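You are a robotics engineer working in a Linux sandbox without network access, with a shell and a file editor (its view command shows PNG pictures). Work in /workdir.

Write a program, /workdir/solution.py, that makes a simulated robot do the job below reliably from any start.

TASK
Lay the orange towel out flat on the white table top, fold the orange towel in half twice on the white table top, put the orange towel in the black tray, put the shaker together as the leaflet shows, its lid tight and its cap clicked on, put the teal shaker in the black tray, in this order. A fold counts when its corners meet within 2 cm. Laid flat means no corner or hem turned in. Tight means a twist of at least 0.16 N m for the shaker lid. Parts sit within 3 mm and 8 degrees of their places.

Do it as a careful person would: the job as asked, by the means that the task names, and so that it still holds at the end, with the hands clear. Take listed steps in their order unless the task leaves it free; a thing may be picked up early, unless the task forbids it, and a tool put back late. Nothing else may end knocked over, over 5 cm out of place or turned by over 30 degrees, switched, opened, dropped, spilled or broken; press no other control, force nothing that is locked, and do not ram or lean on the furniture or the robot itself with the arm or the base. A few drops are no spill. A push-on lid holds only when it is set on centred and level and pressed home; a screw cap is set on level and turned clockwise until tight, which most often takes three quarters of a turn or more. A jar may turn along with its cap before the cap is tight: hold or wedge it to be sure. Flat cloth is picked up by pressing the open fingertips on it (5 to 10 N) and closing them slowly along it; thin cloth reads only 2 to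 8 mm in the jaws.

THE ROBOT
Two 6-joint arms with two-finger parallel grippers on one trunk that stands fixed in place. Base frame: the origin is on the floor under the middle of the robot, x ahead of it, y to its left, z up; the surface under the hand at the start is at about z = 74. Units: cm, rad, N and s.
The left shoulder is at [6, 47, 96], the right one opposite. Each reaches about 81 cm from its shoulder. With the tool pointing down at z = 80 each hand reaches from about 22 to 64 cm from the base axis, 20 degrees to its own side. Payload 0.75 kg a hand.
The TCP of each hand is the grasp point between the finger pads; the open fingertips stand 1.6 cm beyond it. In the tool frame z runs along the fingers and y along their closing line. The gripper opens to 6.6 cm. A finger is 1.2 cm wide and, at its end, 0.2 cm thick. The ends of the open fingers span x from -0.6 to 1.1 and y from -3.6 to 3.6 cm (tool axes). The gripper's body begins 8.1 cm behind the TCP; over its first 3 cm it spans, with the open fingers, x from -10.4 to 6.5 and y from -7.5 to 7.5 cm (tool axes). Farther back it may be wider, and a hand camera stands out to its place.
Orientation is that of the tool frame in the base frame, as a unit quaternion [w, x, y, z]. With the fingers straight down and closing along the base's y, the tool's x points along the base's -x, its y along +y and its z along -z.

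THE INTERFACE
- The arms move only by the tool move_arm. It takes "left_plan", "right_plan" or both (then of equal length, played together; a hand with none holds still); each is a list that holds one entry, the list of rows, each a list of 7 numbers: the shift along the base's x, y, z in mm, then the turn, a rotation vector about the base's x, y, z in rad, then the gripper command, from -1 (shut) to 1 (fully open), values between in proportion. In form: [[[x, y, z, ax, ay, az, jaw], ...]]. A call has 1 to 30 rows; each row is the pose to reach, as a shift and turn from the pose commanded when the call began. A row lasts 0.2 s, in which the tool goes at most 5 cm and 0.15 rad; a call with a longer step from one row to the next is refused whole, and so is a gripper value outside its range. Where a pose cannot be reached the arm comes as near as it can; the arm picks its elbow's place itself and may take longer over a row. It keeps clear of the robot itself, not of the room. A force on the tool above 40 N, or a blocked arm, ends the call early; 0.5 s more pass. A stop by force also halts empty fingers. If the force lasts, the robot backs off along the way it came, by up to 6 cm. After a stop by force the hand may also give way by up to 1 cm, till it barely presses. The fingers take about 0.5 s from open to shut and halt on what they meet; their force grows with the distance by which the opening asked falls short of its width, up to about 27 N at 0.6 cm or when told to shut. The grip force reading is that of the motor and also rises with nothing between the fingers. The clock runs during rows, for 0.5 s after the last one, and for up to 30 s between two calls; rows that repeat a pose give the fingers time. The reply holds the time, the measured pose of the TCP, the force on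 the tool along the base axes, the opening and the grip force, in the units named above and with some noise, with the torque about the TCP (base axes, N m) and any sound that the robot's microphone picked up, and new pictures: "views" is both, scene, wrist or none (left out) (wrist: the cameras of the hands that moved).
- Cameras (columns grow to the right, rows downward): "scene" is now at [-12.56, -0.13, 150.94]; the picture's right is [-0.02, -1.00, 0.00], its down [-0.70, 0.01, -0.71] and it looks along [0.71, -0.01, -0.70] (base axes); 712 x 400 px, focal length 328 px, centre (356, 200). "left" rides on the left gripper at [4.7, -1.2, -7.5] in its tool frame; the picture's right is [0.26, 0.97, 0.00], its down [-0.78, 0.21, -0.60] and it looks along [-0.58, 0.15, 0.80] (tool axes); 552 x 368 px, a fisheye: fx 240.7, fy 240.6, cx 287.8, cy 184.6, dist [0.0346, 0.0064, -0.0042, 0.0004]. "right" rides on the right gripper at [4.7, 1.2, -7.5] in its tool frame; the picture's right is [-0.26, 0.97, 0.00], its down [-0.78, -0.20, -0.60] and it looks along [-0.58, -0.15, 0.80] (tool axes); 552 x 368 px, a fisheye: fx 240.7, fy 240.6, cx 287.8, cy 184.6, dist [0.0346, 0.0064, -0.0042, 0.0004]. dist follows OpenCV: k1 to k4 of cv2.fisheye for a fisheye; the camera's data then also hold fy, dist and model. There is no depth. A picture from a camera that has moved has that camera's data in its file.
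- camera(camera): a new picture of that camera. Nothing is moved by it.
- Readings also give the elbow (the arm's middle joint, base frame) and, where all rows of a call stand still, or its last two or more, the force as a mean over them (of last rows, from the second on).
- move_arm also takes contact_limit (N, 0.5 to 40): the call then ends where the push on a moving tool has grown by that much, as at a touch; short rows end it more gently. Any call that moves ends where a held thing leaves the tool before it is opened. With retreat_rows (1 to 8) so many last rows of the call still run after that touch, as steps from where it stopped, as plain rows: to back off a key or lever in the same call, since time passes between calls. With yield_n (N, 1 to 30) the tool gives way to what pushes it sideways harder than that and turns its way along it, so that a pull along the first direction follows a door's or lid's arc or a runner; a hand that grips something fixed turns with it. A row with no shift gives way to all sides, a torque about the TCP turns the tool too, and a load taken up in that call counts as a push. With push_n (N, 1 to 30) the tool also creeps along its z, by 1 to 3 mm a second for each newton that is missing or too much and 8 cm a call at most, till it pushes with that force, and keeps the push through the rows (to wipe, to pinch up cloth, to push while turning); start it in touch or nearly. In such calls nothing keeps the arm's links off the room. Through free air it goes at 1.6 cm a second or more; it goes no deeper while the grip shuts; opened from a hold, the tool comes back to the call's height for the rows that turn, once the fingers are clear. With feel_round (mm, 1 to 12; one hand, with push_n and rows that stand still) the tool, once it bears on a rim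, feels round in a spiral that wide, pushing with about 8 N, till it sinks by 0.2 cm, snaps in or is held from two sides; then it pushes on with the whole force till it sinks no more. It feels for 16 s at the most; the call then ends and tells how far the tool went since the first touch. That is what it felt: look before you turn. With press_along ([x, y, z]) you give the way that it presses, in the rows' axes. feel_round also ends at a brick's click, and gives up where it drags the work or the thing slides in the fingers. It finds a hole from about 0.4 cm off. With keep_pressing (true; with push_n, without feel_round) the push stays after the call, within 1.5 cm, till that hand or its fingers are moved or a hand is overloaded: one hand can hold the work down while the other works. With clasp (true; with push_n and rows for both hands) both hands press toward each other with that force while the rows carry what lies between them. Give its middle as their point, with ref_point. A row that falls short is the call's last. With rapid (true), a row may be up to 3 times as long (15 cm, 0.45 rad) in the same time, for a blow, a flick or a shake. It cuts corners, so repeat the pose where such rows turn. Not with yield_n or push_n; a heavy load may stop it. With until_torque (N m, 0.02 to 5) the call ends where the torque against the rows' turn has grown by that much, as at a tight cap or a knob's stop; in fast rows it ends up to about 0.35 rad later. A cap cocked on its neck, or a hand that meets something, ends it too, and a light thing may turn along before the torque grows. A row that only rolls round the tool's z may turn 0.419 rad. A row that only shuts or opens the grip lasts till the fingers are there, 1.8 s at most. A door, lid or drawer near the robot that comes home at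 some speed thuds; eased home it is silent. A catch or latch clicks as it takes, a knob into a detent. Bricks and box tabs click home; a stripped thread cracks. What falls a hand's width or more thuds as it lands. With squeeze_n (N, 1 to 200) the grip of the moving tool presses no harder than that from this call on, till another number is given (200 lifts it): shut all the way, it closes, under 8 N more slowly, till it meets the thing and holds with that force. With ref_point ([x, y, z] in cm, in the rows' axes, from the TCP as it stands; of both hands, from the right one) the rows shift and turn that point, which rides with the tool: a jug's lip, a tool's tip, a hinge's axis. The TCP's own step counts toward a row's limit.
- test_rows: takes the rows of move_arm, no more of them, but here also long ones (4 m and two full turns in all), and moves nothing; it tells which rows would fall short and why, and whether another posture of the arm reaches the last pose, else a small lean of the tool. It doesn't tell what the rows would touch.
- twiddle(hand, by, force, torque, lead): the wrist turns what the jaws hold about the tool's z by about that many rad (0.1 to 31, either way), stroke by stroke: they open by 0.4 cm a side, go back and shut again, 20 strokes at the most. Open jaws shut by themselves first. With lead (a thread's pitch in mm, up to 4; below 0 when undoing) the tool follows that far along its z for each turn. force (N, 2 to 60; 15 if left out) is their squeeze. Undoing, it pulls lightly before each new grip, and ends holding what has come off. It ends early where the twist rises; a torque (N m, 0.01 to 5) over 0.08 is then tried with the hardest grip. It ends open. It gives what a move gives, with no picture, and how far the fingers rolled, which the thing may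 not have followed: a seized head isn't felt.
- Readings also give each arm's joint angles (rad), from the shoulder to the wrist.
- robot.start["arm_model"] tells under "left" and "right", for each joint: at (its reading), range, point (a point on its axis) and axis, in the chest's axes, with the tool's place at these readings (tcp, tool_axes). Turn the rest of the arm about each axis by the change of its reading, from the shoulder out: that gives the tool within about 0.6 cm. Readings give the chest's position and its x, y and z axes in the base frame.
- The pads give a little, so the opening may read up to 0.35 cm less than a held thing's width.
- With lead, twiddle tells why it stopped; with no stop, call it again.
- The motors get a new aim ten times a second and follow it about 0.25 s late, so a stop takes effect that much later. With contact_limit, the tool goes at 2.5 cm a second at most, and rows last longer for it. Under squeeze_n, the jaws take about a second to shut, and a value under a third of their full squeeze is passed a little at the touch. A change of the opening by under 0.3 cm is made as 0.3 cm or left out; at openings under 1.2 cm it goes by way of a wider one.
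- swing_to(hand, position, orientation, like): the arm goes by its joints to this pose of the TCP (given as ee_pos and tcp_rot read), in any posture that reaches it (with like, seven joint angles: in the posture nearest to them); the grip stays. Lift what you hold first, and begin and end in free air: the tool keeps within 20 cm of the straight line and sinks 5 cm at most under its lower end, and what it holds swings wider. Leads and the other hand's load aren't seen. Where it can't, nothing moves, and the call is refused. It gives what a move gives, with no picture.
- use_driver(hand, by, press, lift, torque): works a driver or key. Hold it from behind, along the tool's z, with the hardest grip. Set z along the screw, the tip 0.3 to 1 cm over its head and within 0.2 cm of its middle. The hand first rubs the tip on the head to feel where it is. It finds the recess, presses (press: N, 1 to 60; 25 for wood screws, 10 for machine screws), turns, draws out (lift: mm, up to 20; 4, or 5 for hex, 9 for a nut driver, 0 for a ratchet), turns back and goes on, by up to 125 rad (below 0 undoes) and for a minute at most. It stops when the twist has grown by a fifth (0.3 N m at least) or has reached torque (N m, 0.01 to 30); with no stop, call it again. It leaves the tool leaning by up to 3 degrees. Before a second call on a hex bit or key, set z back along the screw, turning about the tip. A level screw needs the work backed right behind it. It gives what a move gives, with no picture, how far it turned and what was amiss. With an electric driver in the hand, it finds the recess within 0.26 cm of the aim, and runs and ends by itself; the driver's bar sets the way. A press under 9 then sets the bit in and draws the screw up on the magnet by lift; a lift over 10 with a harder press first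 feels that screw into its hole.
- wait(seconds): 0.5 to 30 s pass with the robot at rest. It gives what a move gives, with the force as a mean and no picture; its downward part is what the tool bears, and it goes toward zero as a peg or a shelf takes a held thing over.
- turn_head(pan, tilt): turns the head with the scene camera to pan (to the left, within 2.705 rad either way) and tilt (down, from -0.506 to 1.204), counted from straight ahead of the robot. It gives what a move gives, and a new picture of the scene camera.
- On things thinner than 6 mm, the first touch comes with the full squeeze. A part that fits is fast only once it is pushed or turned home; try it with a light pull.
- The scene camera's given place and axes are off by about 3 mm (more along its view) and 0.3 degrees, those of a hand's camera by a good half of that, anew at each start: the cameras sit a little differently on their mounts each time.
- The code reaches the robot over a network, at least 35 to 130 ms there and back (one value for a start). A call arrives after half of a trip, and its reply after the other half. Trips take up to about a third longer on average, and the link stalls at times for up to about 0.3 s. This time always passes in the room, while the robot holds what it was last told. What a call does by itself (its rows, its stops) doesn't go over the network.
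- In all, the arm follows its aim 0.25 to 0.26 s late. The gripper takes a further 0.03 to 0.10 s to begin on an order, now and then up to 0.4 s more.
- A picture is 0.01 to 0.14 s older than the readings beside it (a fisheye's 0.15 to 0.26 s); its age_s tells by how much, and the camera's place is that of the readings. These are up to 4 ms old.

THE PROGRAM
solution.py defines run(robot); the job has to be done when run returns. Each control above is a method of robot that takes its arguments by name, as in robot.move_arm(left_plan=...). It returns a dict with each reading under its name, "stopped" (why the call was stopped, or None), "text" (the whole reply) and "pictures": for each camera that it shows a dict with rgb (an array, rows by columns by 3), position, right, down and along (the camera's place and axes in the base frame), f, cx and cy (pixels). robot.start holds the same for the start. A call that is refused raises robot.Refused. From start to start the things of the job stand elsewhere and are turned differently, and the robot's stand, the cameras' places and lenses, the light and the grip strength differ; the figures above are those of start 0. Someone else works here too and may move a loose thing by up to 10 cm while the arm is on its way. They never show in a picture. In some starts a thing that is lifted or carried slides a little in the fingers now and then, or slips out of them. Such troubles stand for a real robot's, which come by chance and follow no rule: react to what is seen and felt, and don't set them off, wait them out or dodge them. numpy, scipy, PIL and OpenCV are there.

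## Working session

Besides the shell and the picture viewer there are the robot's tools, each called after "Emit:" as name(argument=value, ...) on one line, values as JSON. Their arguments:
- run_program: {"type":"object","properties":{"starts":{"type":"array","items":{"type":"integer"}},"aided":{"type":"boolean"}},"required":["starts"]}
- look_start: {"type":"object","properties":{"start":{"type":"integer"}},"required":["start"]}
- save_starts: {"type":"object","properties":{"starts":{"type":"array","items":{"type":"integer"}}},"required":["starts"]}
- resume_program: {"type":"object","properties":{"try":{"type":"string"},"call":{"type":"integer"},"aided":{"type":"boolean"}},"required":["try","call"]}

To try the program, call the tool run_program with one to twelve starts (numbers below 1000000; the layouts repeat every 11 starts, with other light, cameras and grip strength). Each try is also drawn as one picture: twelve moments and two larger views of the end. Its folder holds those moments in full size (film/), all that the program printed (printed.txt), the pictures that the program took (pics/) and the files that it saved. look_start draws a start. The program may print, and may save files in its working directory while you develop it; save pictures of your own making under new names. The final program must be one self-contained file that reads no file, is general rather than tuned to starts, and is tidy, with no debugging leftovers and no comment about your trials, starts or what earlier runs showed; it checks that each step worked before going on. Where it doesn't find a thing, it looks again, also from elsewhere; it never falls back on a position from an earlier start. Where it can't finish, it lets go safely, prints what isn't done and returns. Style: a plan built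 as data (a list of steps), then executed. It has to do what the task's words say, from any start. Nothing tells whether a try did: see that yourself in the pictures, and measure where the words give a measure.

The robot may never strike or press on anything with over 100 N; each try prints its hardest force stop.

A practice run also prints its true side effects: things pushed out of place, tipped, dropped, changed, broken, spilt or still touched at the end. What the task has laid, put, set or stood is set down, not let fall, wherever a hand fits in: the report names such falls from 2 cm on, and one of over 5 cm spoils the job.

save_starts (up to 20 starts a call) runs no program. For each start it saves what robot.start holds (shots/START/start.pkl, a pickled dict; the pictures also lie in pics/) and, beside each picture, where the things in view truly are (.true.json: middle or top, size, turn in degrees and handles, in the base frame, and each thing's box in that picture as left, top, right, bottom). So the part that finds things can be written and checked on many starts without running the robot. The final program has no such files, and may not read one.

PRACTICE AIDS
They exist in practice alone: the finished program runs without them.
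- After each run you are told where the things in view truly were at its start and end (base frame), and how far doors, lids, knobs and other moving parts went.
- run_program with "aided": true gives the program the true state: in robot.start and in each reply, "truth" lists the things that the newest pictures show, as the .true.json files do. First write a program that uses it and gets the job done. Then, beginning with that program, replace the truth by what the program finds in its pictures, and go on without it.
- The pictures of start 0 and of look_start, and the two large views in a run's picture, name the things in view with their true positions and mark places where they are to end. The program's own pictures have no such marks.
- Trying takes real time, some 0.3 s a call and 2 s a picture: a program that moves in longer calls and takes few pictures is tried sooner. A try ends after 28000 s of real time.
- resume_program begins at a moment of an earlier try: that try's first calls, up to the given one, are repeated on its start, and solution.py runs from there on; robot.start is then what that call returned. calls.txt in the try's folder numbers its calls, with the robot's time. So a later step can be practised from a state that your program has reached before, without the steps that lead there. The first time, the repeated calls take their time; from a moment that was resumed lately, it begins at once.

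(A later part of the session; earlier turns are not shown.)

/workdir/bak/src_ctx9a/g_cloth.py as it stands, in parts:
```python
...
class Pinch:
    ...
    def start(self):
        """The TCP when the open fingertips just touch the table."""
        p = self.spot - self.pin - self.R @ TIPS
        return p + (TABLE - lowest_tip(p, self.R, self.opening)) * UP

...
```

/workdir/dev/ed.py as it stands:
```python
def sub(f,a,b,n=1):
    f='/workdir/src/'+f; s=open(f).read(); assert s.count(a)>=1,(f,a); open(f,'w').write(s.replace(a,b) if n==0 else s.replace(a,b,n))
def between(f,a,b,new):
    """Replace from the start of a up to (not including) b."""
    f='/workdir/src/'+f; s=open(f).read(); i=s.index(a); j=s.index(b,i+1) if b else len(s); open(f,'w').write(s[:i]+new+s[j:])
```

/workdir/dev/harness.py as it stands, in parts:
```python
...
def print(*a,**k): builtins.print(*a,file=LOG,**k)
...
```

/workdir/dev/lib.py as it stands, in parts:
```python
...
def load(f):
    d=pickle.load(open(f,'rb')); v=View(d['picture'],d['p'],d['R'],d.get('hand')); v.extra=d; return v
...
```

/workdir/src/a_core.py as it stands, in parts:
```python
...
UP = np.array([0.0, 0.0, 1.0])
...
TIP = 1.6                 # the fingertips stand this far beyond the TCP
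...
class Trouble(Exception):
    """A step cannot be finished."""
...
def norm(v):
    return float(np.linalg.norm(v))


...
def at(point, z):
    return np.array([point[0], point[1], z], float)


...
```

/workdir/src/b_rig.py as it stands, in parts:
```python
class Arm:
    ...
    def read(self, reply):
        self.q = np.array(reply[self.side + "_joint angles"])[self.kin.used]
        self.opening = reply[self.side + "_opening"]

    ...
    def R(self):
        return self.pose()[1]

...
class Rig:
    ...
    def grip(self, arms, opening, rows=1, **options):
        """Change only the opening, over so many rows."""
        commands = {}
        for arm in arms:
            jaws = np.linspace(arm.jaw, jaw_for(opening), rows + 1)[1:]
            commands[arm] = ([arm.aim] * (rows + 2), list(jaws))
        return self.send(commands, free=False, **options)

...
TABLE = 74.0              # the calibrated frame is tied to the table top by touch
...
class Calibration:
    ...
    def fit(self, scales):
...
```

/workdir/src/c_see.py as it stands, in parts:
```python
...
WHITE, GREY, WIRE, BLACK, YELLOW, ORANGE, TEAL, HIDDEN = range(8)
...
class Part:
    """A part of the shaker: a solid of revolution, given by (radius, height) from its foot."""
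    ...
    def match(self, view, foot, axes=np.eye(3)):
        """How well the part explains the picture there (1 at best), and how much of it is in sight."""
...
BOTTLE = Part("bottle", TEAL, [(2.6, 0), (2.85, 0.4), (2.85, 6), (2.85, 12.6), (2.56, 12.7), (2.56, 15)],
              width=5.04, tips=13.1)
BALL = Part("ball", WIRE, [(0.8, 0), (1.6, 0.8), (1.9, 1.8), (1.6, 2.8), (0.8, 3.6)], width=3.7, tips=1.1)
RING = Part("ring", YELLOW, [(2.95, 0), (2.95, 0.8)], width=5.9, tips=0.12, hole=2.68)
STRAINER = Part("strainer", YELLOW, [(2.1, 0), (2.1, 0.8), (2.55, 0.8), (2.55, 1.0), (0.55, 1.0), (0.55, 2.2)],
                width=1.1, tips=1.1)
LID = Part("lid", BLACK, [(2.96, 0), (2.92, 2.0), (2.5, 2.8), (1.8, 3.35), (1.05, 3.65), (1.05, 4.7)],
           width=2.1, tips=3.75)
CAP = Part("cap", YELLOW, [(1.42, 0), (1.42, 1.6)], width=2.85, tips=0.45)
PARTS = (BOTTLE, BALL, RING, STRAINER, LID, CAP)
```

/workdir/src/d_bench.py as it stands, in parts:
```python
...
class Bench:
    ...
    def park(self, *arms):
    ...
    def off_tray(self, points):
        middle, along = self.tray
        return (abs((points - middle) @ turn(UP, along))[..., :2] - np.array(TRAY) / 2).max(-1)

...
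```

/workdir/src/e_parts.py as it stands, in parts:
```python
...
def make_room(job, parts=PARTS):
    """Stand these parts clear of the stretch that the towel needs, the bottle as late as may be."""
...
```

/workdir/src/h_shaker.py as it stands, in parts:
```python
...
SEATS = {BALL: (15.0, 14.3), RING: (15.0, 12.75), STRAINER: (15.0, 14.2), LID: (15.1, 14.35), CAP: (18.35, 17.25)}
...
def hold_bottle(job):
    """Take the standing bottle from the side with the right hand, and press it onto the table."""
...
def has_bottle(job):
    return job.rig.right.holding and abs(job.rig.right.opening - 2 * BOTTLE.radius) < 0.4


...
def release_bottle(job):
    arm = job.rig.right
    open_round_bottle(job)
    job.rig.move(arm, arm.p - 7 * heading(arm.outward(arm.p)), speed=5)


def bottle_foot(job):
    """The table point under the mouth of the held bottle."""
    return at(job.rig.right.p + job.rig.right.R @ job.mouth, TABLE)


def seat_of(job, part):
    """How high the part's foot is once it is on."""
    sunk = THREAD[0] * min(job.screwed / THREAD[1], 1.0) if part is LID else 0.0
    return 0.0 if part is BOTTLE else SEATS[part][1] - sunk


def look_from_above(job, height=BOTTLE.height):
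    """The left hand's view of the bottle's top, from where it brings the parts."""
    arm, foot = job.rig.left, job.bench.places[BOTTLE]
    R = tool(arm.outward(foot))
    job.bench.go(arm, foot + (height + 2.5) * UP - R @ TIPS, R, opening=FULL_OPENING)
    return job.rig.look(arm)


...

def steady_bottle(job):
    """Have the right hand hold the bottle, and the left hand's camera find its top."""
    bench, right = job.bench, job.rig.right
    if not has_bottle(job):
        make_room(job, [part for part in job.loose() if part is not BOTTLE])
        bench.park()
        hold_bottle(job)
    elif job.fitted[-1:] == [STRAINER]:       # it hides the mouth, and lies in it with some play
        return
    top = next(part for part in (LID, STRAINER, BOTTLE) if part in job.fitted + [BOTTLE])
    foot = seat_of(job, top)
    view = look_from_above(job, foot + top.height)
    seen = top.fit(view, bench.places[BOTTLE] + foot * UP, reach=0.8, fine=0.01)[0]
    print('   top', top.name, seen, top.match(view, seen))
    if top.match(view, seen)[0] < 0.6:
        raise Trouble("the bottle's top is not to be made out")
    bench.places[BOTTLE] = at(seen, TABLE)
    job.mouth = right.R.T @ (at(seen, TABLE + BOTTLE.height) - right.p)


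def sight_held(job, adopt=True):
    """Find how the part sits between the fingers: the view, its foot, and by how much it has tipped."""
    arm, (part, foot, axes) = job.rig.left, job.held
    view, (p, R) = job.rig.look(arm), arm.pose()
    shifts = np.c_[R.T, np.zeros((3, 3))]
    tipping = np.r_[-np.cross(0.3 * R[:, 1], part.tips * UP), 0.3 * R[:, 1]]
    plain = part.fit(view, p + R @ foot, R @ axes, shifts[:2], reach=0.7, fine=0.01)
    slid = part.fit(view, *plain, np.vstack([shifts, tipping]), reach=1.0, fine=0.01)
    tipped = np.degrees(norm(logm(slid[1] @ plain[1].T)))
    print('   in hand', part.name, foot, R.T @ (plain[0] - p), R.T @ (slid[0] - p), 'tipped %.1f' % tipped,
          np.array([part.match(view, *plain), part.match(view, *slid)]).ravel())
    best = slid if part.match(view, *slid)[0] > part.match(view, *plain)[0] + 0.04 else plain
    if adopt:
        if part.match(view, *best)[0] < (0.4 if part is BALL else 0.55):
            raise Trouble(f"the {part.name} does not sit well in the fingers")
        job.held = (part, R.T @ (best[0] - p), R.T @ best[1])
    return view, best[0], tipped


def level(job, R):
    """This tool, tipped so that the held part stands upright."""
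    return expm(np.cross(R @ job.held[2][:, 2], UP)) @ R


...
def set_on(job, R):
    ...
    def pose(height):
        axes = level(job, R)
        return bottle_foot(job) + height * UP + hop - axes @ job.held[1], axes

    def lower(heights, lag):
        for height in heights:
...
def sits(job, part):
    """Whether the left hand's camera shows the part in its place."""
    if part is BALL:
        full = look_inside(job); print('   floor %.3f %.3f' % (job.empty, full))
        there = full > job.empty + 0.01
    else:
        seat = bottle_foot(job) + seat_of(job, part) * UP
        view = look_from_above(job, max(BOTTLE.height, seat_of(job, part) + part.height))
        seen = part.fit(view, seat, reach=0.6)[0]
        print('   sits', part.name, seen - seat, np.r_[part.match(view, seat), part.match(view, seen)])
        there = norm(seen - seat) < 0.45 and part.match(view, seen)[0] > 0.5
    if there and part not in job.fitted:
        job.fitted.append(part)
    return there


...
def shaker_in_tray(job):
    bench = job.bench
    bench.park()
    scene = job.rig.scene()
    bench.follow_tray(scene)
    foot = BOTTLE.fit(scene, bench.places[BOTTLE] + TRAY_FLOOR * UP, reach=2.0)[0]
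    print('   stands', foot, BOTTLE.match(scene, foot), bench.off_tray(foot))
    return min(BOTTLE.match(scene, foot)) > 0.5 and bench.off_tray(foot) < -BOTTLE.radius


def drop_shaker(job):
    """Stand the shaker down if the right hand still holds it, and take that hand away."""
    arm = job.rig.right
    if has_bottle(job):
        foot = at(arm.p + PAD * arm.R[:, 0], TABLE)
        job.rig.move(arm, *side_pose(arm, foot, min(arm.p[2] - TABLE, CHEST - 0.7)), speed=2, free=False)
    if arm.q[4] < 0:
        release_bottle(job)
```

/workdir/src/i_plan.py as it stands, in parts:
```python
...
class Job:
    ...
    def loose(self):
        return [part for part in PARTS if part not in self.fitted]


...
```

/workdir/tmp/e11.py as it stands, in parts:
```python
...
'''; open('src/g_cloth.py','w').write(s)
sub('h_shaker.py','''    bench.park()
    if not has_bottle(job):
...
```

```bash
cd /workdir; cat src/d_bench.py src/e_parts.py
```

```text
# ---------------------------------------------------------------- the bench

# (position, camera bearing, lean, bearing of the lean) from which the hands look the table over
OUTLOOKS = {
    "left": [((33, 30, 102), 0, 0, 0), ((42, 45, 98), -60, 10, -60), ((30, 38, 104), -20, 22, 0),
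             ((50, 45, 100), -85, 12, -130), ((48, 24, 99), 20, 18, -40), ((30, 20, 98), 15, 15, 100),
             ((38, 14, 99), 55, 12, -45), ((42, 12, 100), -20, 30, -45)],
    "right": [((33, -28, 102), 20, 8, 20), ((45, -35, 98), 60, 20, 80), ((30, -35, 100), -40, 10, -10),
              ((48, -22, 97), 30, 20, 30), ((52, -15, 98), 85, 20, 40), ((40, -5, 98), 45, 30, 55),
              ((30, -8, 96), 20, 15, 100), ((38, -10, 95), 70, 10, 20)]}
TOWEL = (44.6, 29.4)
TRAY = (36.5, 24.0)       # its length and width, as the rim shows from the head
TRAY_FLOOR = 0.4
HIGH = 97.0               # at this height a hand passes over everything on the table
BODY = np.array([(x, y, z) for x in (-10.4, -6, -2, 2, 6.5) for y in (-7.5, -3.7, 0, 3.7, 7.5)
                 for z in (-8.1, -12.0, -17.0)])


def hand_points(p, R, opening):
    fingers = [(PAD + x * half, side * (opening / 2 + y * depth), z)
               for z, half, depth in ((TIP, 0.6, 0.3), (0.0, 0.8, 0.9), (-2.0, 1.2, 1.9), (-5.0, 2.0, 3.6))
               for side in (-1, 1) for x in (-1, 1) for y in (0, 1)]
    return p + np.vstack([fingers, BODY]) @ R.T


class Bench:
    """What is known about the things on the table, and moves that keep clear of them."""

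    def __init__(self, rig):
        self.rig = rig
        self.grid = Grid((15, 70), (-70, 50), 0.25)
        self.places = {}          # part: its foot, while it stands free on the table
        self.eye = None           # the bearing of the ring's eye there
        self.inset = None         # for each cell, how far it lies inside the white top
        self.near = None          # the x from which the towel is laid out
        self.tray = None          # its middle, and the bearing of its long axis

    # -- looking

    def park(self, *arms):
        routes = {}
        for arm in arms or [arm for arm in self.rig.arms if not arm.holding]:
            home = np.array([25.0, 55.0 * arm.sign, 104.0])
            if norm(arm.p - home) > 2:
                self.rise(arm)
                if arm.q[4] < 0:
                    self.rig.swing(arm, arm.p, tool(arm.outward(arm.p), 35))
                routes[arm] = [(home, tool())]
        if routes and not self.rig.follow(routes, speed=20):
            self.rig.follow(routes, speed=10)

    def tour(self, arm, outlooks):
        shots = []
        for p, *orientation in outlooks:
            self.rig.move(arm, p, tool(*orientation), speed=18, hold=2)
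            shots.append((arm, arm.q, self.rig.picture(arm.side)))
        self.park(arm)
        return shots

    def look_around(self):
        self.park()
        shots = self.tour(self.rig.left, [OUTLOOKS["left"][k] for k in (0, 4, 7, 5)])
        return [arm.view(picture, q) for arm, q, picture in shots] + [self.rig.scene()]

    def map_table(self, scene):
        labels = labelled(scene)
        white = largest(cv2.morphologyEx((self.grid.seen(scene, labels == WHITE) > 0.5).astype(np.uint8),
                                         cv2.MORPH_OPEN, disc(6)))
        top = cv2.fillConvexPoly(np.zeros(white.shape, np.uint8), cv2.convexHull(cv2.findNonZero(
            white.astype(np.uint8))), 1)
        top = cv2.erode(top, disc(3))         # the camera also sees the top's edges
        self.inset = ndimage.distance_transform_edt(top) * self.grid.step
        self.near = self.grid.points[..., 0][self.inset > 0].min() + 4.0
        self.find_tray(scene)

    def find_tray(self, scene):
        grid = Grid((self.near - 3, 90), (-75, 50), 0.25)
        light = scene.rgb.max(2)
        white = np.percentile(self.grid.seen(scene, light)[self.inset > 0], 70)
        dark = (light < 0.5 * white) & (np.ptp(scene.rgb, axis=2) < 0.2 * white)
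        dark = ndimage.binary_fill_holes(grid.seen(scene, dark, TABLE + 2.0) > 0.5)
        cells = largest(cv2.morphologyEx(dark.astype(np.uint8), cv2.MORPH_OPEN, disc(12)))
        if cells.sum() * grid.step ** 2 < 400:
            raise Trouble("the tray is not to be seen")
        a, b, c, _ = grid.place(cv2.boxPoints(cv2.minAreaRect(cv2.findNonZero(cells.astype(np.uint8)))))
        self.tray = ((a + c) / 2, wrap(bearing(max(b - a, c - b, key=norm)), 180))
        self.follow_tray(scene)

    def follow_tray(self, scene):
        """Fit the tray to the white round it, of which the arm may hide a part."""
        (middle, along), (length, width) = self.tray, TRAY
        grid = Grid.around(middle, 34, 0.5)
        white = grid.seen(scene, labelled(scene) == WHITE, TABLE + 2.0)
        near = np.linalg.norm(grid.points - middle, axis=-1) < 12
        cells = Grid.around(np.zeros(2), 23, 0.5).points[1:, 1:]
        fits = []
        for angle in along + np.arange(-30, 31, 2):
            own = abs(cells @ turn(UP, angle))
            off = np.maximum(own[..., 0] - length / 2, own[..., 1] - width / 2)
            score = cv2.filter2D(white, -1, (abs(off - 1) < 1) - 2.0 * (off < -0.3))
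            score = np.where(near, score - 2 * np.linalg.norm(grid.points - middle, axis=-1), -np.inf)
            best = np.unravel_index(np.argmax(score), score.shape)
            fits.append((score[best] - 0.5 * abs(angle - along), grid.points[best], angle))
        self.tray = max(fits, key=lambda f: f[0])[1:]

    def find_parts(self, views, parts):
        """Note where these parts stand; tell whether all were found."""
        for part in parts:
            self.places.pop(part, None)
            self.note(part, views, self.grid)
        return all(part in self.places for part in parts)

    def spot_again(self, part, view):
        """Where a view shows the part now, near where it was; None if it does not show it."""
        return self.note(part, [view], Grid.around(self.places[part], 13, 0.25))

    def note(self, part, views, grid):
        foot = part.find(views, grid, self.at_hand(grid.points))
        if foot is not None:
            self.places[part] = foot
            if part is RING:
                self.eye = ring_eye(max(views, key=lambda view: part.clearness(view, foot)), foot)
        return foot

    # -- free room

    def inset_at(self, points):
        return self.grid.value(self.inset, points)

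    def at_hand(self, points):
        """Whether these points lie on the bare table, within the left hand's reach."""
        reach = np.linalg.norm((points - self.rig.left.kin.shoulder)[..., :2], axis=-1)
        return (self.inset_at(points) > 0) & (self.off_tray(points) > -1) & (reach < 68)

    def off_tray(self, points):
        middle, along = self.tray
        return (abs((points - middle) @ turn(UP, along))[..., :2] - np.array(TRAY) / 2).max(-1)

    def tray_edge(self, depth):
        """How far left the tray reaches beside the near stretch of the table, so deep."""
        middle, along = self.tray
        shares = np.linspace(-0.5, 0.5, 70)
        points = (middle + shares[:, None, None] * TRAY[0] * heading(along)
                  + shares[:, None] * TRAY[1] * heading(along + 90))
        return points[points[..., 0] < self.near + depth + 2][:, 1].max(initial=-99.0)

    def zone(self):
        """The near right corner of the stretch on which the towel is laid out."""
        return np.array([self.near, max(self.tray_edge(TOWEL[1]) + 3.0, -0.5 * TOWEL[0] - 3), TABLE])

    def off_zone(self, points):
        low = self.zone()
        return np.maximum(low - points, points - low - [TOWEL[1], TOWEL[0], 0.0])[..., :2].max(-1)

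    def room(self, points, but=()):
        """How far each point is from the nearest part."""
        room = np.full(points.shape[:-1], 99.0)
        for part, foot in self.places.items():
            if part not in but:
                beside = np.linalg.norm((points - foot)[..., :2], axis=-1) - part.extent
                room = np.minimum(room, np.maximum(beside, points[..., 2] - foot[2] - part.height))
        return room

    def hand_room(self, p, R, opening, but=()):
        return self.room(hand_points(p, R, opening), but).min()

    # -- moving

    def rise(self, arm, height=HIGH, **options):
        """Straight up, leaning or drawing in as far as the arm's reach asks."""
        if arm.p[2] > height - 1:
            return True
        inward = -heading(arm.outward(arm.p))
        for back in range(0, 30, 2):
            p = at(arm.p, height) + back * inward
            if arm.solve(p, arm.R, arm.q) is not None:
                break
        first = at(arm.p, min(arm.p[2] + 4, height))
        route = [(first, arm.R)] if arm.solve(first, arm.R, arm.q) is not None else []
        return (self.rig.follow({arm: route + [(p, arm.R)]}, **options)
                or self.rig.follow({arm: [(arm.p + [2.0, 0.0, 3.0], arm.R), (p, arm.R)]}, speed=8))

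    def go(self, arm, p, R, opening=None):
        """Take the empty hand to a pose, over the top if the direct way is not clear."""
        poses = glide([arm.pose(), (p, R)], 20)
        if (min(self.hand_room(*pose, FULL_OPENING) for pose in poses) > 1.5
                and min(arm.p[2], p[2]) > TABLE + 7):
            return self.rig.move(arm, p, R, speed=16, opening=opening)
        self.rise(arm, speed=16)
        inward = -heading(arm.outward(p))
        above = next((q for q in (at(p, max(p[2], HIGH)) + back * inward for back in range(0, 30, 2))
                      if arm.reaches(q, R, 0.3)), p)
        return self.rig.follow({arm: [(above, R), (p, R)]}, speed=16, opening=opening)


def calibrate(job):
    rig, bench = job.rig, job.bench
    rig.follow({arm: [((25, 55 * arm.sign, 104), tool())] for arm in rig.arms}, speed=18, opening=FULL_OPENING)
    scene = rig.call("turn_head", pan=0.0, tilt=0.8)["pictures"]["scene"]
    shots = [shot for arm in rig.arms for shot in bench.tour(arm, OUTLOOKS[arm.side])]
    calibration = Calibration(rig, shots, scene)
    calibration.fit((12, 6, 3, 1.5, 0.8, 0.8))
    views = calibration.views()
    bench.map_table(views[-1])
    bench.find_parts(views, PARTS)
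    bare = bench.grid.seen(views[-1], labelled(views[-1]) == WHITE) > 0.5
    spots = bench.grid.points[ndimage.distance_transform_edt(bare & (bench.inset > 0)) * bench.grid.step > 4.5]
    for arm, wanted in ((rig.left, (33, 2)), (rig.right, (45, -18)), (rig.right, (32, -8))):
        for spot in sorted(spots[::7], key=lambda s: norm(s[:2] - wanted)):
            R = tool(arm.outward(spot))
            if bench.hand_room(at(spot, TABLE + 2), R, FULL_OPENING) > 2.5 and arm.reaches(spot, R):
                bench.go(arm, at(spot, TABLE + 5), R, opening=0)
                for z in TABLE + np.arange(2.8, -0.5, -0.7):
                    rig.move(arm, at(spot, z), R, speed=3, free=False)
                    if arm.p[2] > z + 0.45:
                        calibration.touches.append((arm, arm.q))
                        break
                rig.move(arm, at(spot, TABLE + 8), R, opening=FULL_OPENING)
                break
        if arm is rig.left:
            bench.park(arm)
    bench.park()
    agreeing = calibration.fit((0.8, 0.8))
    if min(agreeing.values()) < 20:
        raise Trouble("the cameras do not agree")
    views = calibration.views()
    bench.map_table(views[-1])
    bench.find_parts(views, PARTS)


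# ---------------------------------------------------------------- picking and placing parts

def grip_pose(part, foot, R):
    """Where the TCP is when the fingertips hold the part standing at `foot`."""
    across = 0.0 if part is LID else PAD          # the lid is to turn about the tool's own axis
    middle = foot + (part.tips + 0.4) * UP - R @ [across, 0.0, TIP - 0.4]
    return middle + max(0.0, foot[2] + part.tips - lowest_tip(middle, R, 0.0)) * UP


def gape(part):
    return min(part.width + (1.6 if part is STRAINER else 2.4), FULL_OPENING)


def grip_axes(bench, part, foot):
    """The most upright tool that reaches the part and leaves the hand room, or None."""
    arm = bench.rig.left
    outward = arm.outward(foot)
    yaws = outward + np.arange(-80, 81, 10)
    if part is RING:              # the fingers close on it clear of its eye
        yaws = bench.eye + np.r_[np.arange(-40, 41, 10), np.arange(140, 221, 10)]
    options = []
    for lean in range(0, 34, 3):
        for yaw in yaws:
            R = tool(yaw, lean, outward)
            p = grip_pose(part, foot, R)
            if abs(wrap(yaw - outward)) < (100 if lean == 0 or part is RING else 25) and all(
                    arm.reaches(p + up * UP, R, 0.6) for up in (0, 6)):
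                room = min(bench.hand_room(p + up * UP, R, FULL_OPENING, but=(part,)) for up in (0, 4))
                if room > 0.7:
                    options.append((min(room, 2.0) - 0.004 * abs(wrap(yaw - outward)), R))
        if options:
            return max(options, key=lambda option: option[0])[1]
    return None


def holds(arm, part):
    return part.width - 0.7 < arm.opening < part.width + 0.4


def approach(bench, part):
    """Bring the open hand just over the part, following it if it has moved; give the grip pose."""
    rig, arm = bench.rig, bench.rig.left
    foot, stage, R = bench.places[part], 0, None
    for _ in range(8):
        if stage < 2:
            R = grip_axes(bench, part, foot)
        if R is None:
            raise Trouble(f"the hand cannot get at the {part.name}")
        p = grip_pose(part, foot, R)
        over = (part.height - part.tips + (3.5 if stage == 0 else 0.7)) * UP
        if stage == 0:
            bench.go(arm, p + over, R, opening=FULL_OPENING)
        else:
            rig.settle(arm, p + over, R, within=0.15)
        seen = bench.spot_again(part, rig.look(arm))
        if seen is None:
            return None
        shift, foot = norm(seen - foot), seen
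        if stage and shift < 0.5:
            return grip_pose(part, foot, R), R
        stage = 0 if shift > 2.0 else stage + 1
    return None


def pick(job, part):
    """Take a part off the table with the left hand and lift it a little."""
    rig, bench, arm = job.rig, job.bench, job.rig.left
    for _ in range(5):
        find_loose(job)
        if part not in bench.places:
            raise Trouble(f"the {part.name} is not to be found")
        pose = approach(bench, part)
        if pose is None:
            del bench.places[part]
            continue
        p, R = pose
        rig.move(arm, at(p, arm.p[2]), R, opening=gape(part))
        if rig.sink(arm, p, R):
            rig.grip([arm], 0.0, rows=3, squeeze_n=200)
            held = arm.R.T @ (bench.places[part] - arm.p), arm.R.T
            if holds(arm, part) and rig.move(arm, arm.p + 1.5 * UP, speed=5) and holds(arm, part):
                del bench.places[part]
                job.held = (part, *held)
                return
        rig.grip([arm], FULL_OPENING, rows=3)
        rig.move(arm, p + (part.height - part.tips + 4) * UP, R)
    raise Trouble(f"the {part.name} could not be picked up")


def carry(job, p, R, speed=10.0):
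    """Take the held part to a pose of the hand, no higher than the things in between ask."""
    rig, bench, arm = job.rig, job.bench, job.rig.left
    part, foot, axes = job.held
    rim = foot + part.extent * Part.CIRCLE[::4] @ axes.T
    for height in np.arange(max(arm.p[2], p[2]), 112, 1.0):
        ends = [(at(arm.p, height), arm.R), (at(p, height), R)]
        if all(min(bench.hand_room(*pose, part.width), bench.room(pose[0] + rim @ pose[1].T).min()) > 0.9
               for pose in glide(ends, 30)[1:-2]):
            break
    if not rig.follow({arm: ends + [(p, R)]}, speed=speed) or not holds(arm, part):
        raise Trouble(f"the {part.name} slipped from the fingers")


def put_down(job, spot, R):
    """Stand the held part on the table."""
    rig, bench, arm = job.rig, job.bench, job.rig.left
    part, foot, _ = job.held
    p = spot - R @ foot
    carry(job, p + 1.5 * UP, R)
    rig.move(arm, p - 0.25 * UP, R, speed=2, free=False)
    rig.steer(arm, arm.bearing_down(-2.0), 3)
    job.held = None
    bench.places[part] = spot
    for opening in (gape(part), part.width + 0.6, part.width + 0.4):
        rig.grip([arm], opening, rows=4)
        rig.move(arm, p + (part.height - part.tips + 1.0) * UP, R, speed=5)
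        rig.move(arm, arm.p + 2.5 * UP, R, opening=FULL_OPENING, hold=2)
        if arm.opening > FULL_OPENING - 1.0:
            break
        rig.move(arm, p + 0.2 * UP, R, speed=3, free=False)       # the part is caught on the fingers
    if bench.spot_again(part, rig.look(arm)) is None:
        del bench.places[part]


def turned_for(job, spot, wanted=0.0):
    """The held part's tool, turned about the upright so as to reach the spot with room, or None.

    It turns by `wanted` if it can.
    """
    bench, arm = job.bench, job.rig.left
    part, foot, _ = job.held
    swing = wrap(arm.outward(spot) - arm.outward(arm.p))
    options = []
    for extra in range(-90, 91, 15):
        R = turn(UP, swing + extra) @ arm.R
        p = spot - R @ foot
        if -R[:, 0] @ heading(arm.outward(spot)) > -0.5 and all(arm.reaches(p + up * UP, R, 0.3) for up in (0, 7)):
            options.append((min(bench.hand_room(p, R, FULL_OPENING), 2.0) - 0.004 * abs(swing + extra - wanted), R))
    return max(options, key=lambda option: option[0], default=(0, None))[1]


def parking(bench, part, leaving=()):
    """Free spots beside the towel's stretch, the best first: the bottle's far out, the others' clear of the bottle."""
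    points = bench.grid.points[bench.inset > part.extent + 1.2]
    reach = np.linalg.norm((points - bench.rig.left.kin.shoulder)[..., :2], axis=-1)
    room = bench.room(points, but=(part, *leaving)) - part.extent
    beside = bench.off_zone(points) - part.extent
    cost = 30 * np.maximum(3.0 - beside, 0) + 60 * np.maximum(1.0 - room, 0)
    if part is BOTTLE:
        cost += 3 * np.maximum(9.0 - beside, 0) + np.maximum(2.5 - room, 0) ** 2 - 0.1 * points[:, 0]
        cost += 1000 * (reach > 57.0)
    else:
        cost += np.maximum(4.0 - room, 0) ** 2 + 0.3 * np.maximum(6.0 - beside, 0) + 0.08 * abs(points[:, 0] - 31)
        cost += 1000 * (reach > 55.0) + np.maximum(reach + part.extent - 50.0, 0)
        if BOTTLE in bench.places:
            cost += 10 * np.maximum(12.5 - np.linalg.norm(points - bench.places[BOTTLE], axis=-1), 0)
        if BOTTLE in in_the_way(bench, PARTS):
            kept = parking(bench, BOTTLE, in_the_way(bench, PARTS))[0]
            cost += 20 * np.maximum(part.extent + BOTTLE.radius + 1.5 - np.linalg.norm(points - kept, axis=-1), 0)
    return points[np.argsort(cost)]


def in_the_way(bench, parts, share=1.0):
    """Those of the parts that lack this share of the distance which they are to keep from the towel's stretch."""
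    return [part for part, foot in bench.places.items()
            if part in parts and bench.off_zone(foot) < part.radius + share * (7.0 if part is BOTTLE else 2.3)]


def find_loose(job):
    """Look around until all loose parts are found."""
    for _ in range(3):
        missing = [part for part in job.loose() if part not in job.bench.places]
        if missing:
            job.bench.find_parts(job.bench.look_around(), missing)


def make_room(job, parts=PARTS):
    """Stand these parts clear of the stretch that the towel needs, the bottle as late as may be."""
    bench, parts = job.bench, list(parts)
    find_loose(job)
    while in_the_way(bench, parts):
        part = min(in_the_way(bench, parts),
                   key=lambda p: (grip_axes(bench, p, bench.places[p]) is None, p is BOTTLE, -p.extent))
        parts.remove(part)
        pick(job, part)
        set_aside(job)
        find_loose(job)


def set_aside(job):
    for spot in parking(job.bench, job.held[0])[:3000:25]:
        R = turned_for(job, spot)
        if R is not None:
            return put_down(job, spot, R)
    raise Trouble(f"there is no place for the {job.held[0].name}")
```

```bash
cd /workdir; grep -n -B3 -A3 "found no way" runs/053_start29/log.txt | cut -c1-250 | head -20; tail -8 runs/053_start29/trace.txt | cut -c1-230; cat > tmp/st.py <<'E'
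import sys,re; sys.path.insert(0,'dev')
from lib import *
TOP=Part("strainer", YELLOW, [(2.95, 0), (2.95, 0.8), (2.55, 2.25), (2.55, 2.45)],0,0)
for k in range(22,34):
    log=open(f'runs/053_start{k}/log.txt').read()
    for name in ('ring','strainer'):
        m=re.search(r'>> %s c(\d+) shaker \[\s*([\d.]+)\s+([-\d.]+)\s*\]'%name,log)
        if not m: continue
        c=int(m.group(1)); fs=glob.glob(f'runs/053_start{k}/v/*left_c{c-1}.pkl')
        if not fs: continue
        v=load(fs[0])
        tops=re.findall(r'top bottle \[\s*([\d.]+)\s+([-\d.]+)',log[:m.start()])
        seat=np.array([float(tops[-1][0]),float(tops[-1][1]),TABLE+12.75])
        seen=TOP.fit(v,seat,reach=0.6)[0]
        print(k,name,seen-seat,np.r_[TOP.match(v,seat),TOP.match(v,seen)], np.r_[STRAINER.match(v,at(seat,TABLE+14.2))])
E
python3 tmp/st.py
```

```text
156-   top bottle [35.94  4.77 74.  ] (np.float64(0.3253968253968254), np.float64(0.014306395299327259))
157-trouble: the bottle's top is not to be made out
158-LEFT ['put the strainer in its place', 'put the lid in its place', 'screw the lid tight', 'put the cap in its place', 'put the shaker in the tray']
159:trouble: swing_to was refused: it found no way there; nothing moved
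514 move_arm t876.9 l tips [36.01  4.98 95.23] z [-0.    0.01 -1.  ] o 6.60 F [0.0, 0.6, -5.0] r tips [36.61  6.07 80.7 ] z [ 0.49  0.85 -0.17] o 5.63 F [0.2, 0.0, 2.5]
515 move_arm t878.1 l tips [36.01  4.79 91.69] z [-0. -0. -1.] o 6.60 F [0.6, -2.7, 2.9] r tips [36.61  6.07 80.7 ] z [ 0.49  0.85 -0.17] o 5.63 F [0.7, 0.8, 2.4]
517 move_arm t880.0 l tips [35.98  4.83 91.63] z [-0.  0. -1.] o 6.60 F [1.0, -1.8, 2.7] r tips [36.61  6.07 80.7 ] z [ 0.49  0.85 -0.17] o 5.63 F [0.8, -0.5, 1.8]
518 move_arm t881.2 l tips [35.92  4.92 95.28] z [-0.  0. -1.] o 6.60 F [-1.2, 1.5, -5.4] r tips [36.61  6.07 80.7 ] z [ 0.49  0.85 -0.17] o 5.63 F [0.4, -0.8, 2.9]
519 move_arm t882.6 l tips [35.92  4.92 95.34] z [-0.  0. -1.] o 6.60 F [-1.1, 2.6, -4.1] r tips [36.62  6.09 80.78] z [ 0.49  0.85 -0.17] o 5.63 F [0.1, -1.0, -1.1]
520 move_arm t884.7 l tips [35.95  4.88 95.5 ] z [-0. -0. -1.] o 6.60 F [-0.9, 0.5, -3.6] r tips [36.68  6.05 80.78] z [ 0.49  0.85 -0.17] o 6.60 F [0.8, -0.4, 0.0]
521 move_arm t887.3 l tips [35.95  4.88 95.5 ] z [-0. -0. -1.] o 6.60 F [-0.7, -0.5, -2.2] r tips [33.22 -0.03 80.72] z [ 0.49  0.85 -0.17] o 6.60 F [3.3, 4.8, -6.2]
522 move_arm t889.9 l tips [35.96  4.86 95.53] z [ 0. -0. -1.] o 6.60 F [0.8, -1.1, -2.6] r tips [33.33 -0.01 96.77] z [ 0.49  0.85 -0.16] o 6.60 F [1.2, -1.7, -6.4]
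22 ring [ 0.04 -0.26  0.  ] [0.4  0.2  0.45 0.17] [0.07 0.06]
22 strainer [ 0.11 -0.15  0.  ] [0.78 0.96 0.81 0.96] [0.72 0.95]
23 ring [-0.34  0.    0.  ] [0.22 0.16 0.49 0.17] [0.02 0.08]
23 strainer [-0.08  0.11  0.  ] [0.77 0.97 0.79 0.97] [0.74 0.97]
24 ring [-0.11  0.08  0.  ] [0.37 0.17 0.48 0.18] [0.01 0.05]
24 strainer [0. 0. 0.] [0.82 0.96 0.82 0.96] [0.74 0.96]
25 ring [0.08 0.   0.  ] [0.44 0.19 0.45 0.18] [0.01 0.03]
25 strainer [0.04 0.04 0.  ] [0.83 0.98 0.84 0.98] [0.74 0.97]
26 ring [-0.11  0.    0.  ] [0.4  0.17 0.48 0.17] [0.   0.03]
26 strainer [-0.08 -0.04  0.  ] [0.8  0.98 0.81 0.98] [0.72 0.97]
27 ring [-0.04 -0.04  0.  ] [0.44 0.17 0.47 0.17] [0.01 0.03]
27 strainer [-0.04  0.    0.  ] [0.85 0.98 0.85 0.98] [0.72 0.97]
28 ring [-0.04 -0.08  0.  ] [0.45 0.17 0.5  0.17] [0.   0.02]
28 strainer [0.04 0.   0.  ] [0.8  0.97 0.8  0.97] [0.74 0.96]
29 ring [-0.11 -0.04  0.  ] [0.39 0.17 0.46 0.17] [0.   0.03]
29 strainer [-0.11 -0.04  0.  ] [0.82 0.97 0.84 0.97] [0.7  0.96]
30 ring [-0.19  0.07  0.  ] [0.32 0.19 0.46 0.2 ] [0.02 0.07]
30 strainer [-0.04 -0.04  0.  ] [0.83 0.95 0.84 0.95] [0.75 0.94]
31 ring [-0.04 -0.04  0.  ] [0.45 0.18 0.46 0.18] [0.01 0.04]
31 strainer [-0.04 -0.08  0.  ] [0.83 0.97 0.84 0.97] [0.72 0.97]
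33 ring [-0.26  0.15  0.  ] [0.22 0.16 0.48 0.18] [0.04 0.08]
33 strainer [ 0.08 -0.08  0.  ] [0.79 0.99 0.81 0.99] [0.73 0.99]
```

```bash
cd /workdir; cat dev/ed.py; cat > tmp/e.py <<'E'
import sys; sys.path.insert(0,'dev')
from ed import *
sub('c_see.py','''PARTS = (BOTTLE,''','''# On the bottle the strainer and the ring below it show as one yellow shape.
COLLAR = Part("strainer", YELLOW, [(2.95, 0), (2.95, 0.8), (2.55, 2.25), (2.55, 2.45)], width=5.9, tips=0.0)
PARTS = (BOTTLE,''')
between('h_shaker.py','def steady_bottle(job):','def sight_held','''def outline_of(job, part):
    """The shape that a part shows once it is on the bottle, and how high that shape's foot is."""
    return (COLLAR, SEATS[RING][1]) if part is STRAINER else (part, seat_of(job, part))


def find_mouth(job):
    """Have the left hand's camera find the top of the held bottle; tell how far that has shifted in the grip."""
    bench, right = job.bench, job.rig.right
    top = next(part for part in (LID, STRAINER, BOTTLE) if part in job.fitted + [BOTTLE])
    shape, foot = outline_of(job, top)
    view = look_from_above(job, seat_of(job, top) + top.height)
    seen = shape.fit(view, bench.places[BOTTLE] + foot * UP, reach=0.8, fine=0.01)[0]
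    print('   top', top.name, seen, shape.match(view, seen))
    if shape.match(view, seen)[0] < 0.6:
        return np.inf
    bench.places[BOTTLE] = at(seen, TABLE)
    before, job.mouth = job.mouth, right.R.T @ (at(seen, TABLE + BOTTLE.height) - right.p)
    return 0.0 if before is None else norm(job.mouth - before)


def steady_bottle(job):
    """Have the right hand hold the bottle upright, and know where its top is."""
    bench = job.bench
    if has_bottle(job) and job.mouth is not None:
        if job.fitted[-1:] == [STRAINER] or find_mouth(job) < 0.55:       # the strainer hides the mouth
            return
    if has_bottle(job):
        bench.park()
        release_bottle(job)
    make_room(job, [part for part in job.loose() if part is not BOTTLE])
    bench.park()
    hold_bottle(job)
    job.mouth = None
    if find_mouth(job) > 0:
        raise Trouble("the bottle's top is not to be made out")


''')
sub('h_shaker.py','''    slid = part.fit(view, *plain, np.vstack([shifts, tipping]), reach=1.0, fine=0.01)''','''    slid = part.fit(view, *plain, shifts if part is BALL else np.vstack([shifts, tipping]), reach=1.0, fine=0.01)''')
sub('h_shaker.py','''        axes = level(job, R)
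        return bottle''','''        axes = level(job, R)
        if part is BALL:          # the fingertips stay out of the mouth, where they could not open
            height = max(height, BOTTLE.height + 0.35 + TIP - job.held[1][2])
        return bottle''')
sub('h_shaker.py','''        seat = bottle_foot(job) + seat_of(job, part) * UP
        view = look_from_above(job, max(BOTTLE.height, seat_of(job, part) + part.height))
        seen = part.fit(view, seat, reach=0.6)[0]
        print('   sits', part.name, seen - seat, np.r_[part.match(view, seat), part.match(view, seen)])
        there = norm(seen - seat) < 0.45 and part.match(view, seen)[0] > 0.5''','''        shape, foot = outline_of(job, part)
        seat = bottle_foot(job) + foot * UP
        view = look_from_above(job, max(BOTTLE.height, seat_of(job, part) + part.height))
        seen = shape.fit(view, seat, reach=0.6)[0]
        print('   sits', part.name, seen - seat, np.r_[shape.match(view, seat), shape.match(view, seen)])
        there = norm(seen - seat) < 0.45 and shape.match(view, seen)[0] > (0.62 if shape is COLLAR else 0.5)''')
sub('h_shaker.py','''    return min(BOTTLE.match(scene, foot)) > 0.5 and bench.off_tray(foot) < -BOTTLE.radius''','''    match, sight = BOTTLE.match(scene, foot)
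    return match > 0.7 and sight > 0.25 and bench.off_tray(foot) < -BOTTLE.radius''')
sub('i_plan.py','''    if has_bottle(job):
        release_bottle(job)
    job.bench.park(*job.rig.arms)''','''    job.bench.park(job.rig.left)
    if has_bottle(job):
        release_bottle(job)
    job.bench.park(job.rig.right)''')
E
python3 tmp/e.py; grep -h "   sits\|   top " runs/053_start*/log.txt | grep -v strainer | sed 's/np.float64//g; s/\(\.[0-9][0-9][0-9]\)[0-9]*/\1/g' | awk '{print}' | sort -k1,2 -s | grep "sits" | cut -c1-100
```

```text
def sub(f,a,b,n=1):
    f='/workdir/src/'+f; s=open(f).read(); assert s.count(a)>=1,(f,a); open(f,'w').write(s.replace(a,b) if n==0 else s.replace(a,b,n))
def between(f,a,b,new):
    """Replace from the start of a up to (not including) b."""
    f='/workdir/src/'+f; s=open(f).read(); i=s.index(a); j=s.index(b,i+1) if b else len(s); open(f,'w').write(s[:i]+new+s[j:])
   sits cap [-0.11  0.08  0.  ] [0.81 1.   0.84 1.  ]
   sits cap [0.   0.15 0.  ] [0.81 1.   0.84 1.  ]
   sits cap [0.08 0.08 0.  ] [0.86 0.98 0.86 1.  ]
   sits cap [-0.08  0.04  0.  ] [0.84 1.   0.86 1.  ]
   sits cap [-0.04  0.08  0.  ] [0.84 1.   0.86 1.  ]
   sits cap [0.08 0.11 0.  ] [0.85 0.98 0.87 0.99]
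   sits cap [0. 0. 0.] [0.86 0.99 0.86 0.99]
   sits lid [-0.15 -0.04  0.  ] [0.86 0.99 0.88 0.99]
   sits lid [ 0.11 -0.04  0.  ] [0.85 0.98 0.88 0.98]
   sits lid [0. 0. 0.] [0.87 1.   0.87 1.  ]
   sits lid [0.04 0.   0.  ] [0.86 1.   0.87 1.  ]
   sits lid [ 0.04 -0.08  0.  ] [0.87 0.98 0.88 0.98]
   sits lid [0.   0.04 0.  ] [0.86 0.99 0.86 0.99]
   sits lid [-0.15  0.07  0.  ] [0.87 1.   0.89 0.99]
   sits lid [-0.08  0.04  0.  ] [0.87 0.98 0.88 0.98]
   sits lid [-0.04  0.08  0.  ] [0.87 1.   0.88 1.  ]
   sits lid [0.   0.04 0.  ] [0.86 0.98 0.87 0.98]
   sits lid [ 0.   -0.07  0.  ] [0.86 0.98 0.87 0.99]
   sits lid [0. 0. 0.] [0.86 0.99 0.86 0.99]
   sits lid [ 0.04 -0.08  0.  ] [0.87 0.98 0.88 0.99]
   sits lid [0.08 0.08 0.  ] [0.83 0.98 0.86 0.98]
   sits ring [ 0.04 -0.19  0.  ] [0.35 0.42 0.61 0.41]
   sits ring [-0.38  0.15  0.  ] [0.09 0.29 0.61 0.41]
   sits ring [-0.04  0.04  0.  ] [0.56 0.42 0.63 0.42]
   sits ring [0.   0.07 0.  ] [0.57 0.42 0.65 0.42]
   sits ring [ 0.   -0.07  0.  ] [0.62 0.43 0.67 0.43]
   sits ring [ 0.   -0.04  0.  ] [0.6  0.41 0.64 0.41]
   sits ring [ 0.04 -0.11  0.  ] [0.49 0.42 0.64 0.41]
   sits ring [-0.08 -0.04  0.  ] [0.56 0.41 0.65 0.41]
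   sits ring [-0.11  0.04  0.  ] [0.47 0.43 0.62 0.44]
   sits ring [ 0.   -0.04  0.  ] [0.59 0.42 0.6  0.42]
   sits ring [ 0.19 -0.08  0.  ] [0.38 0.44 0.61 0.43]
```

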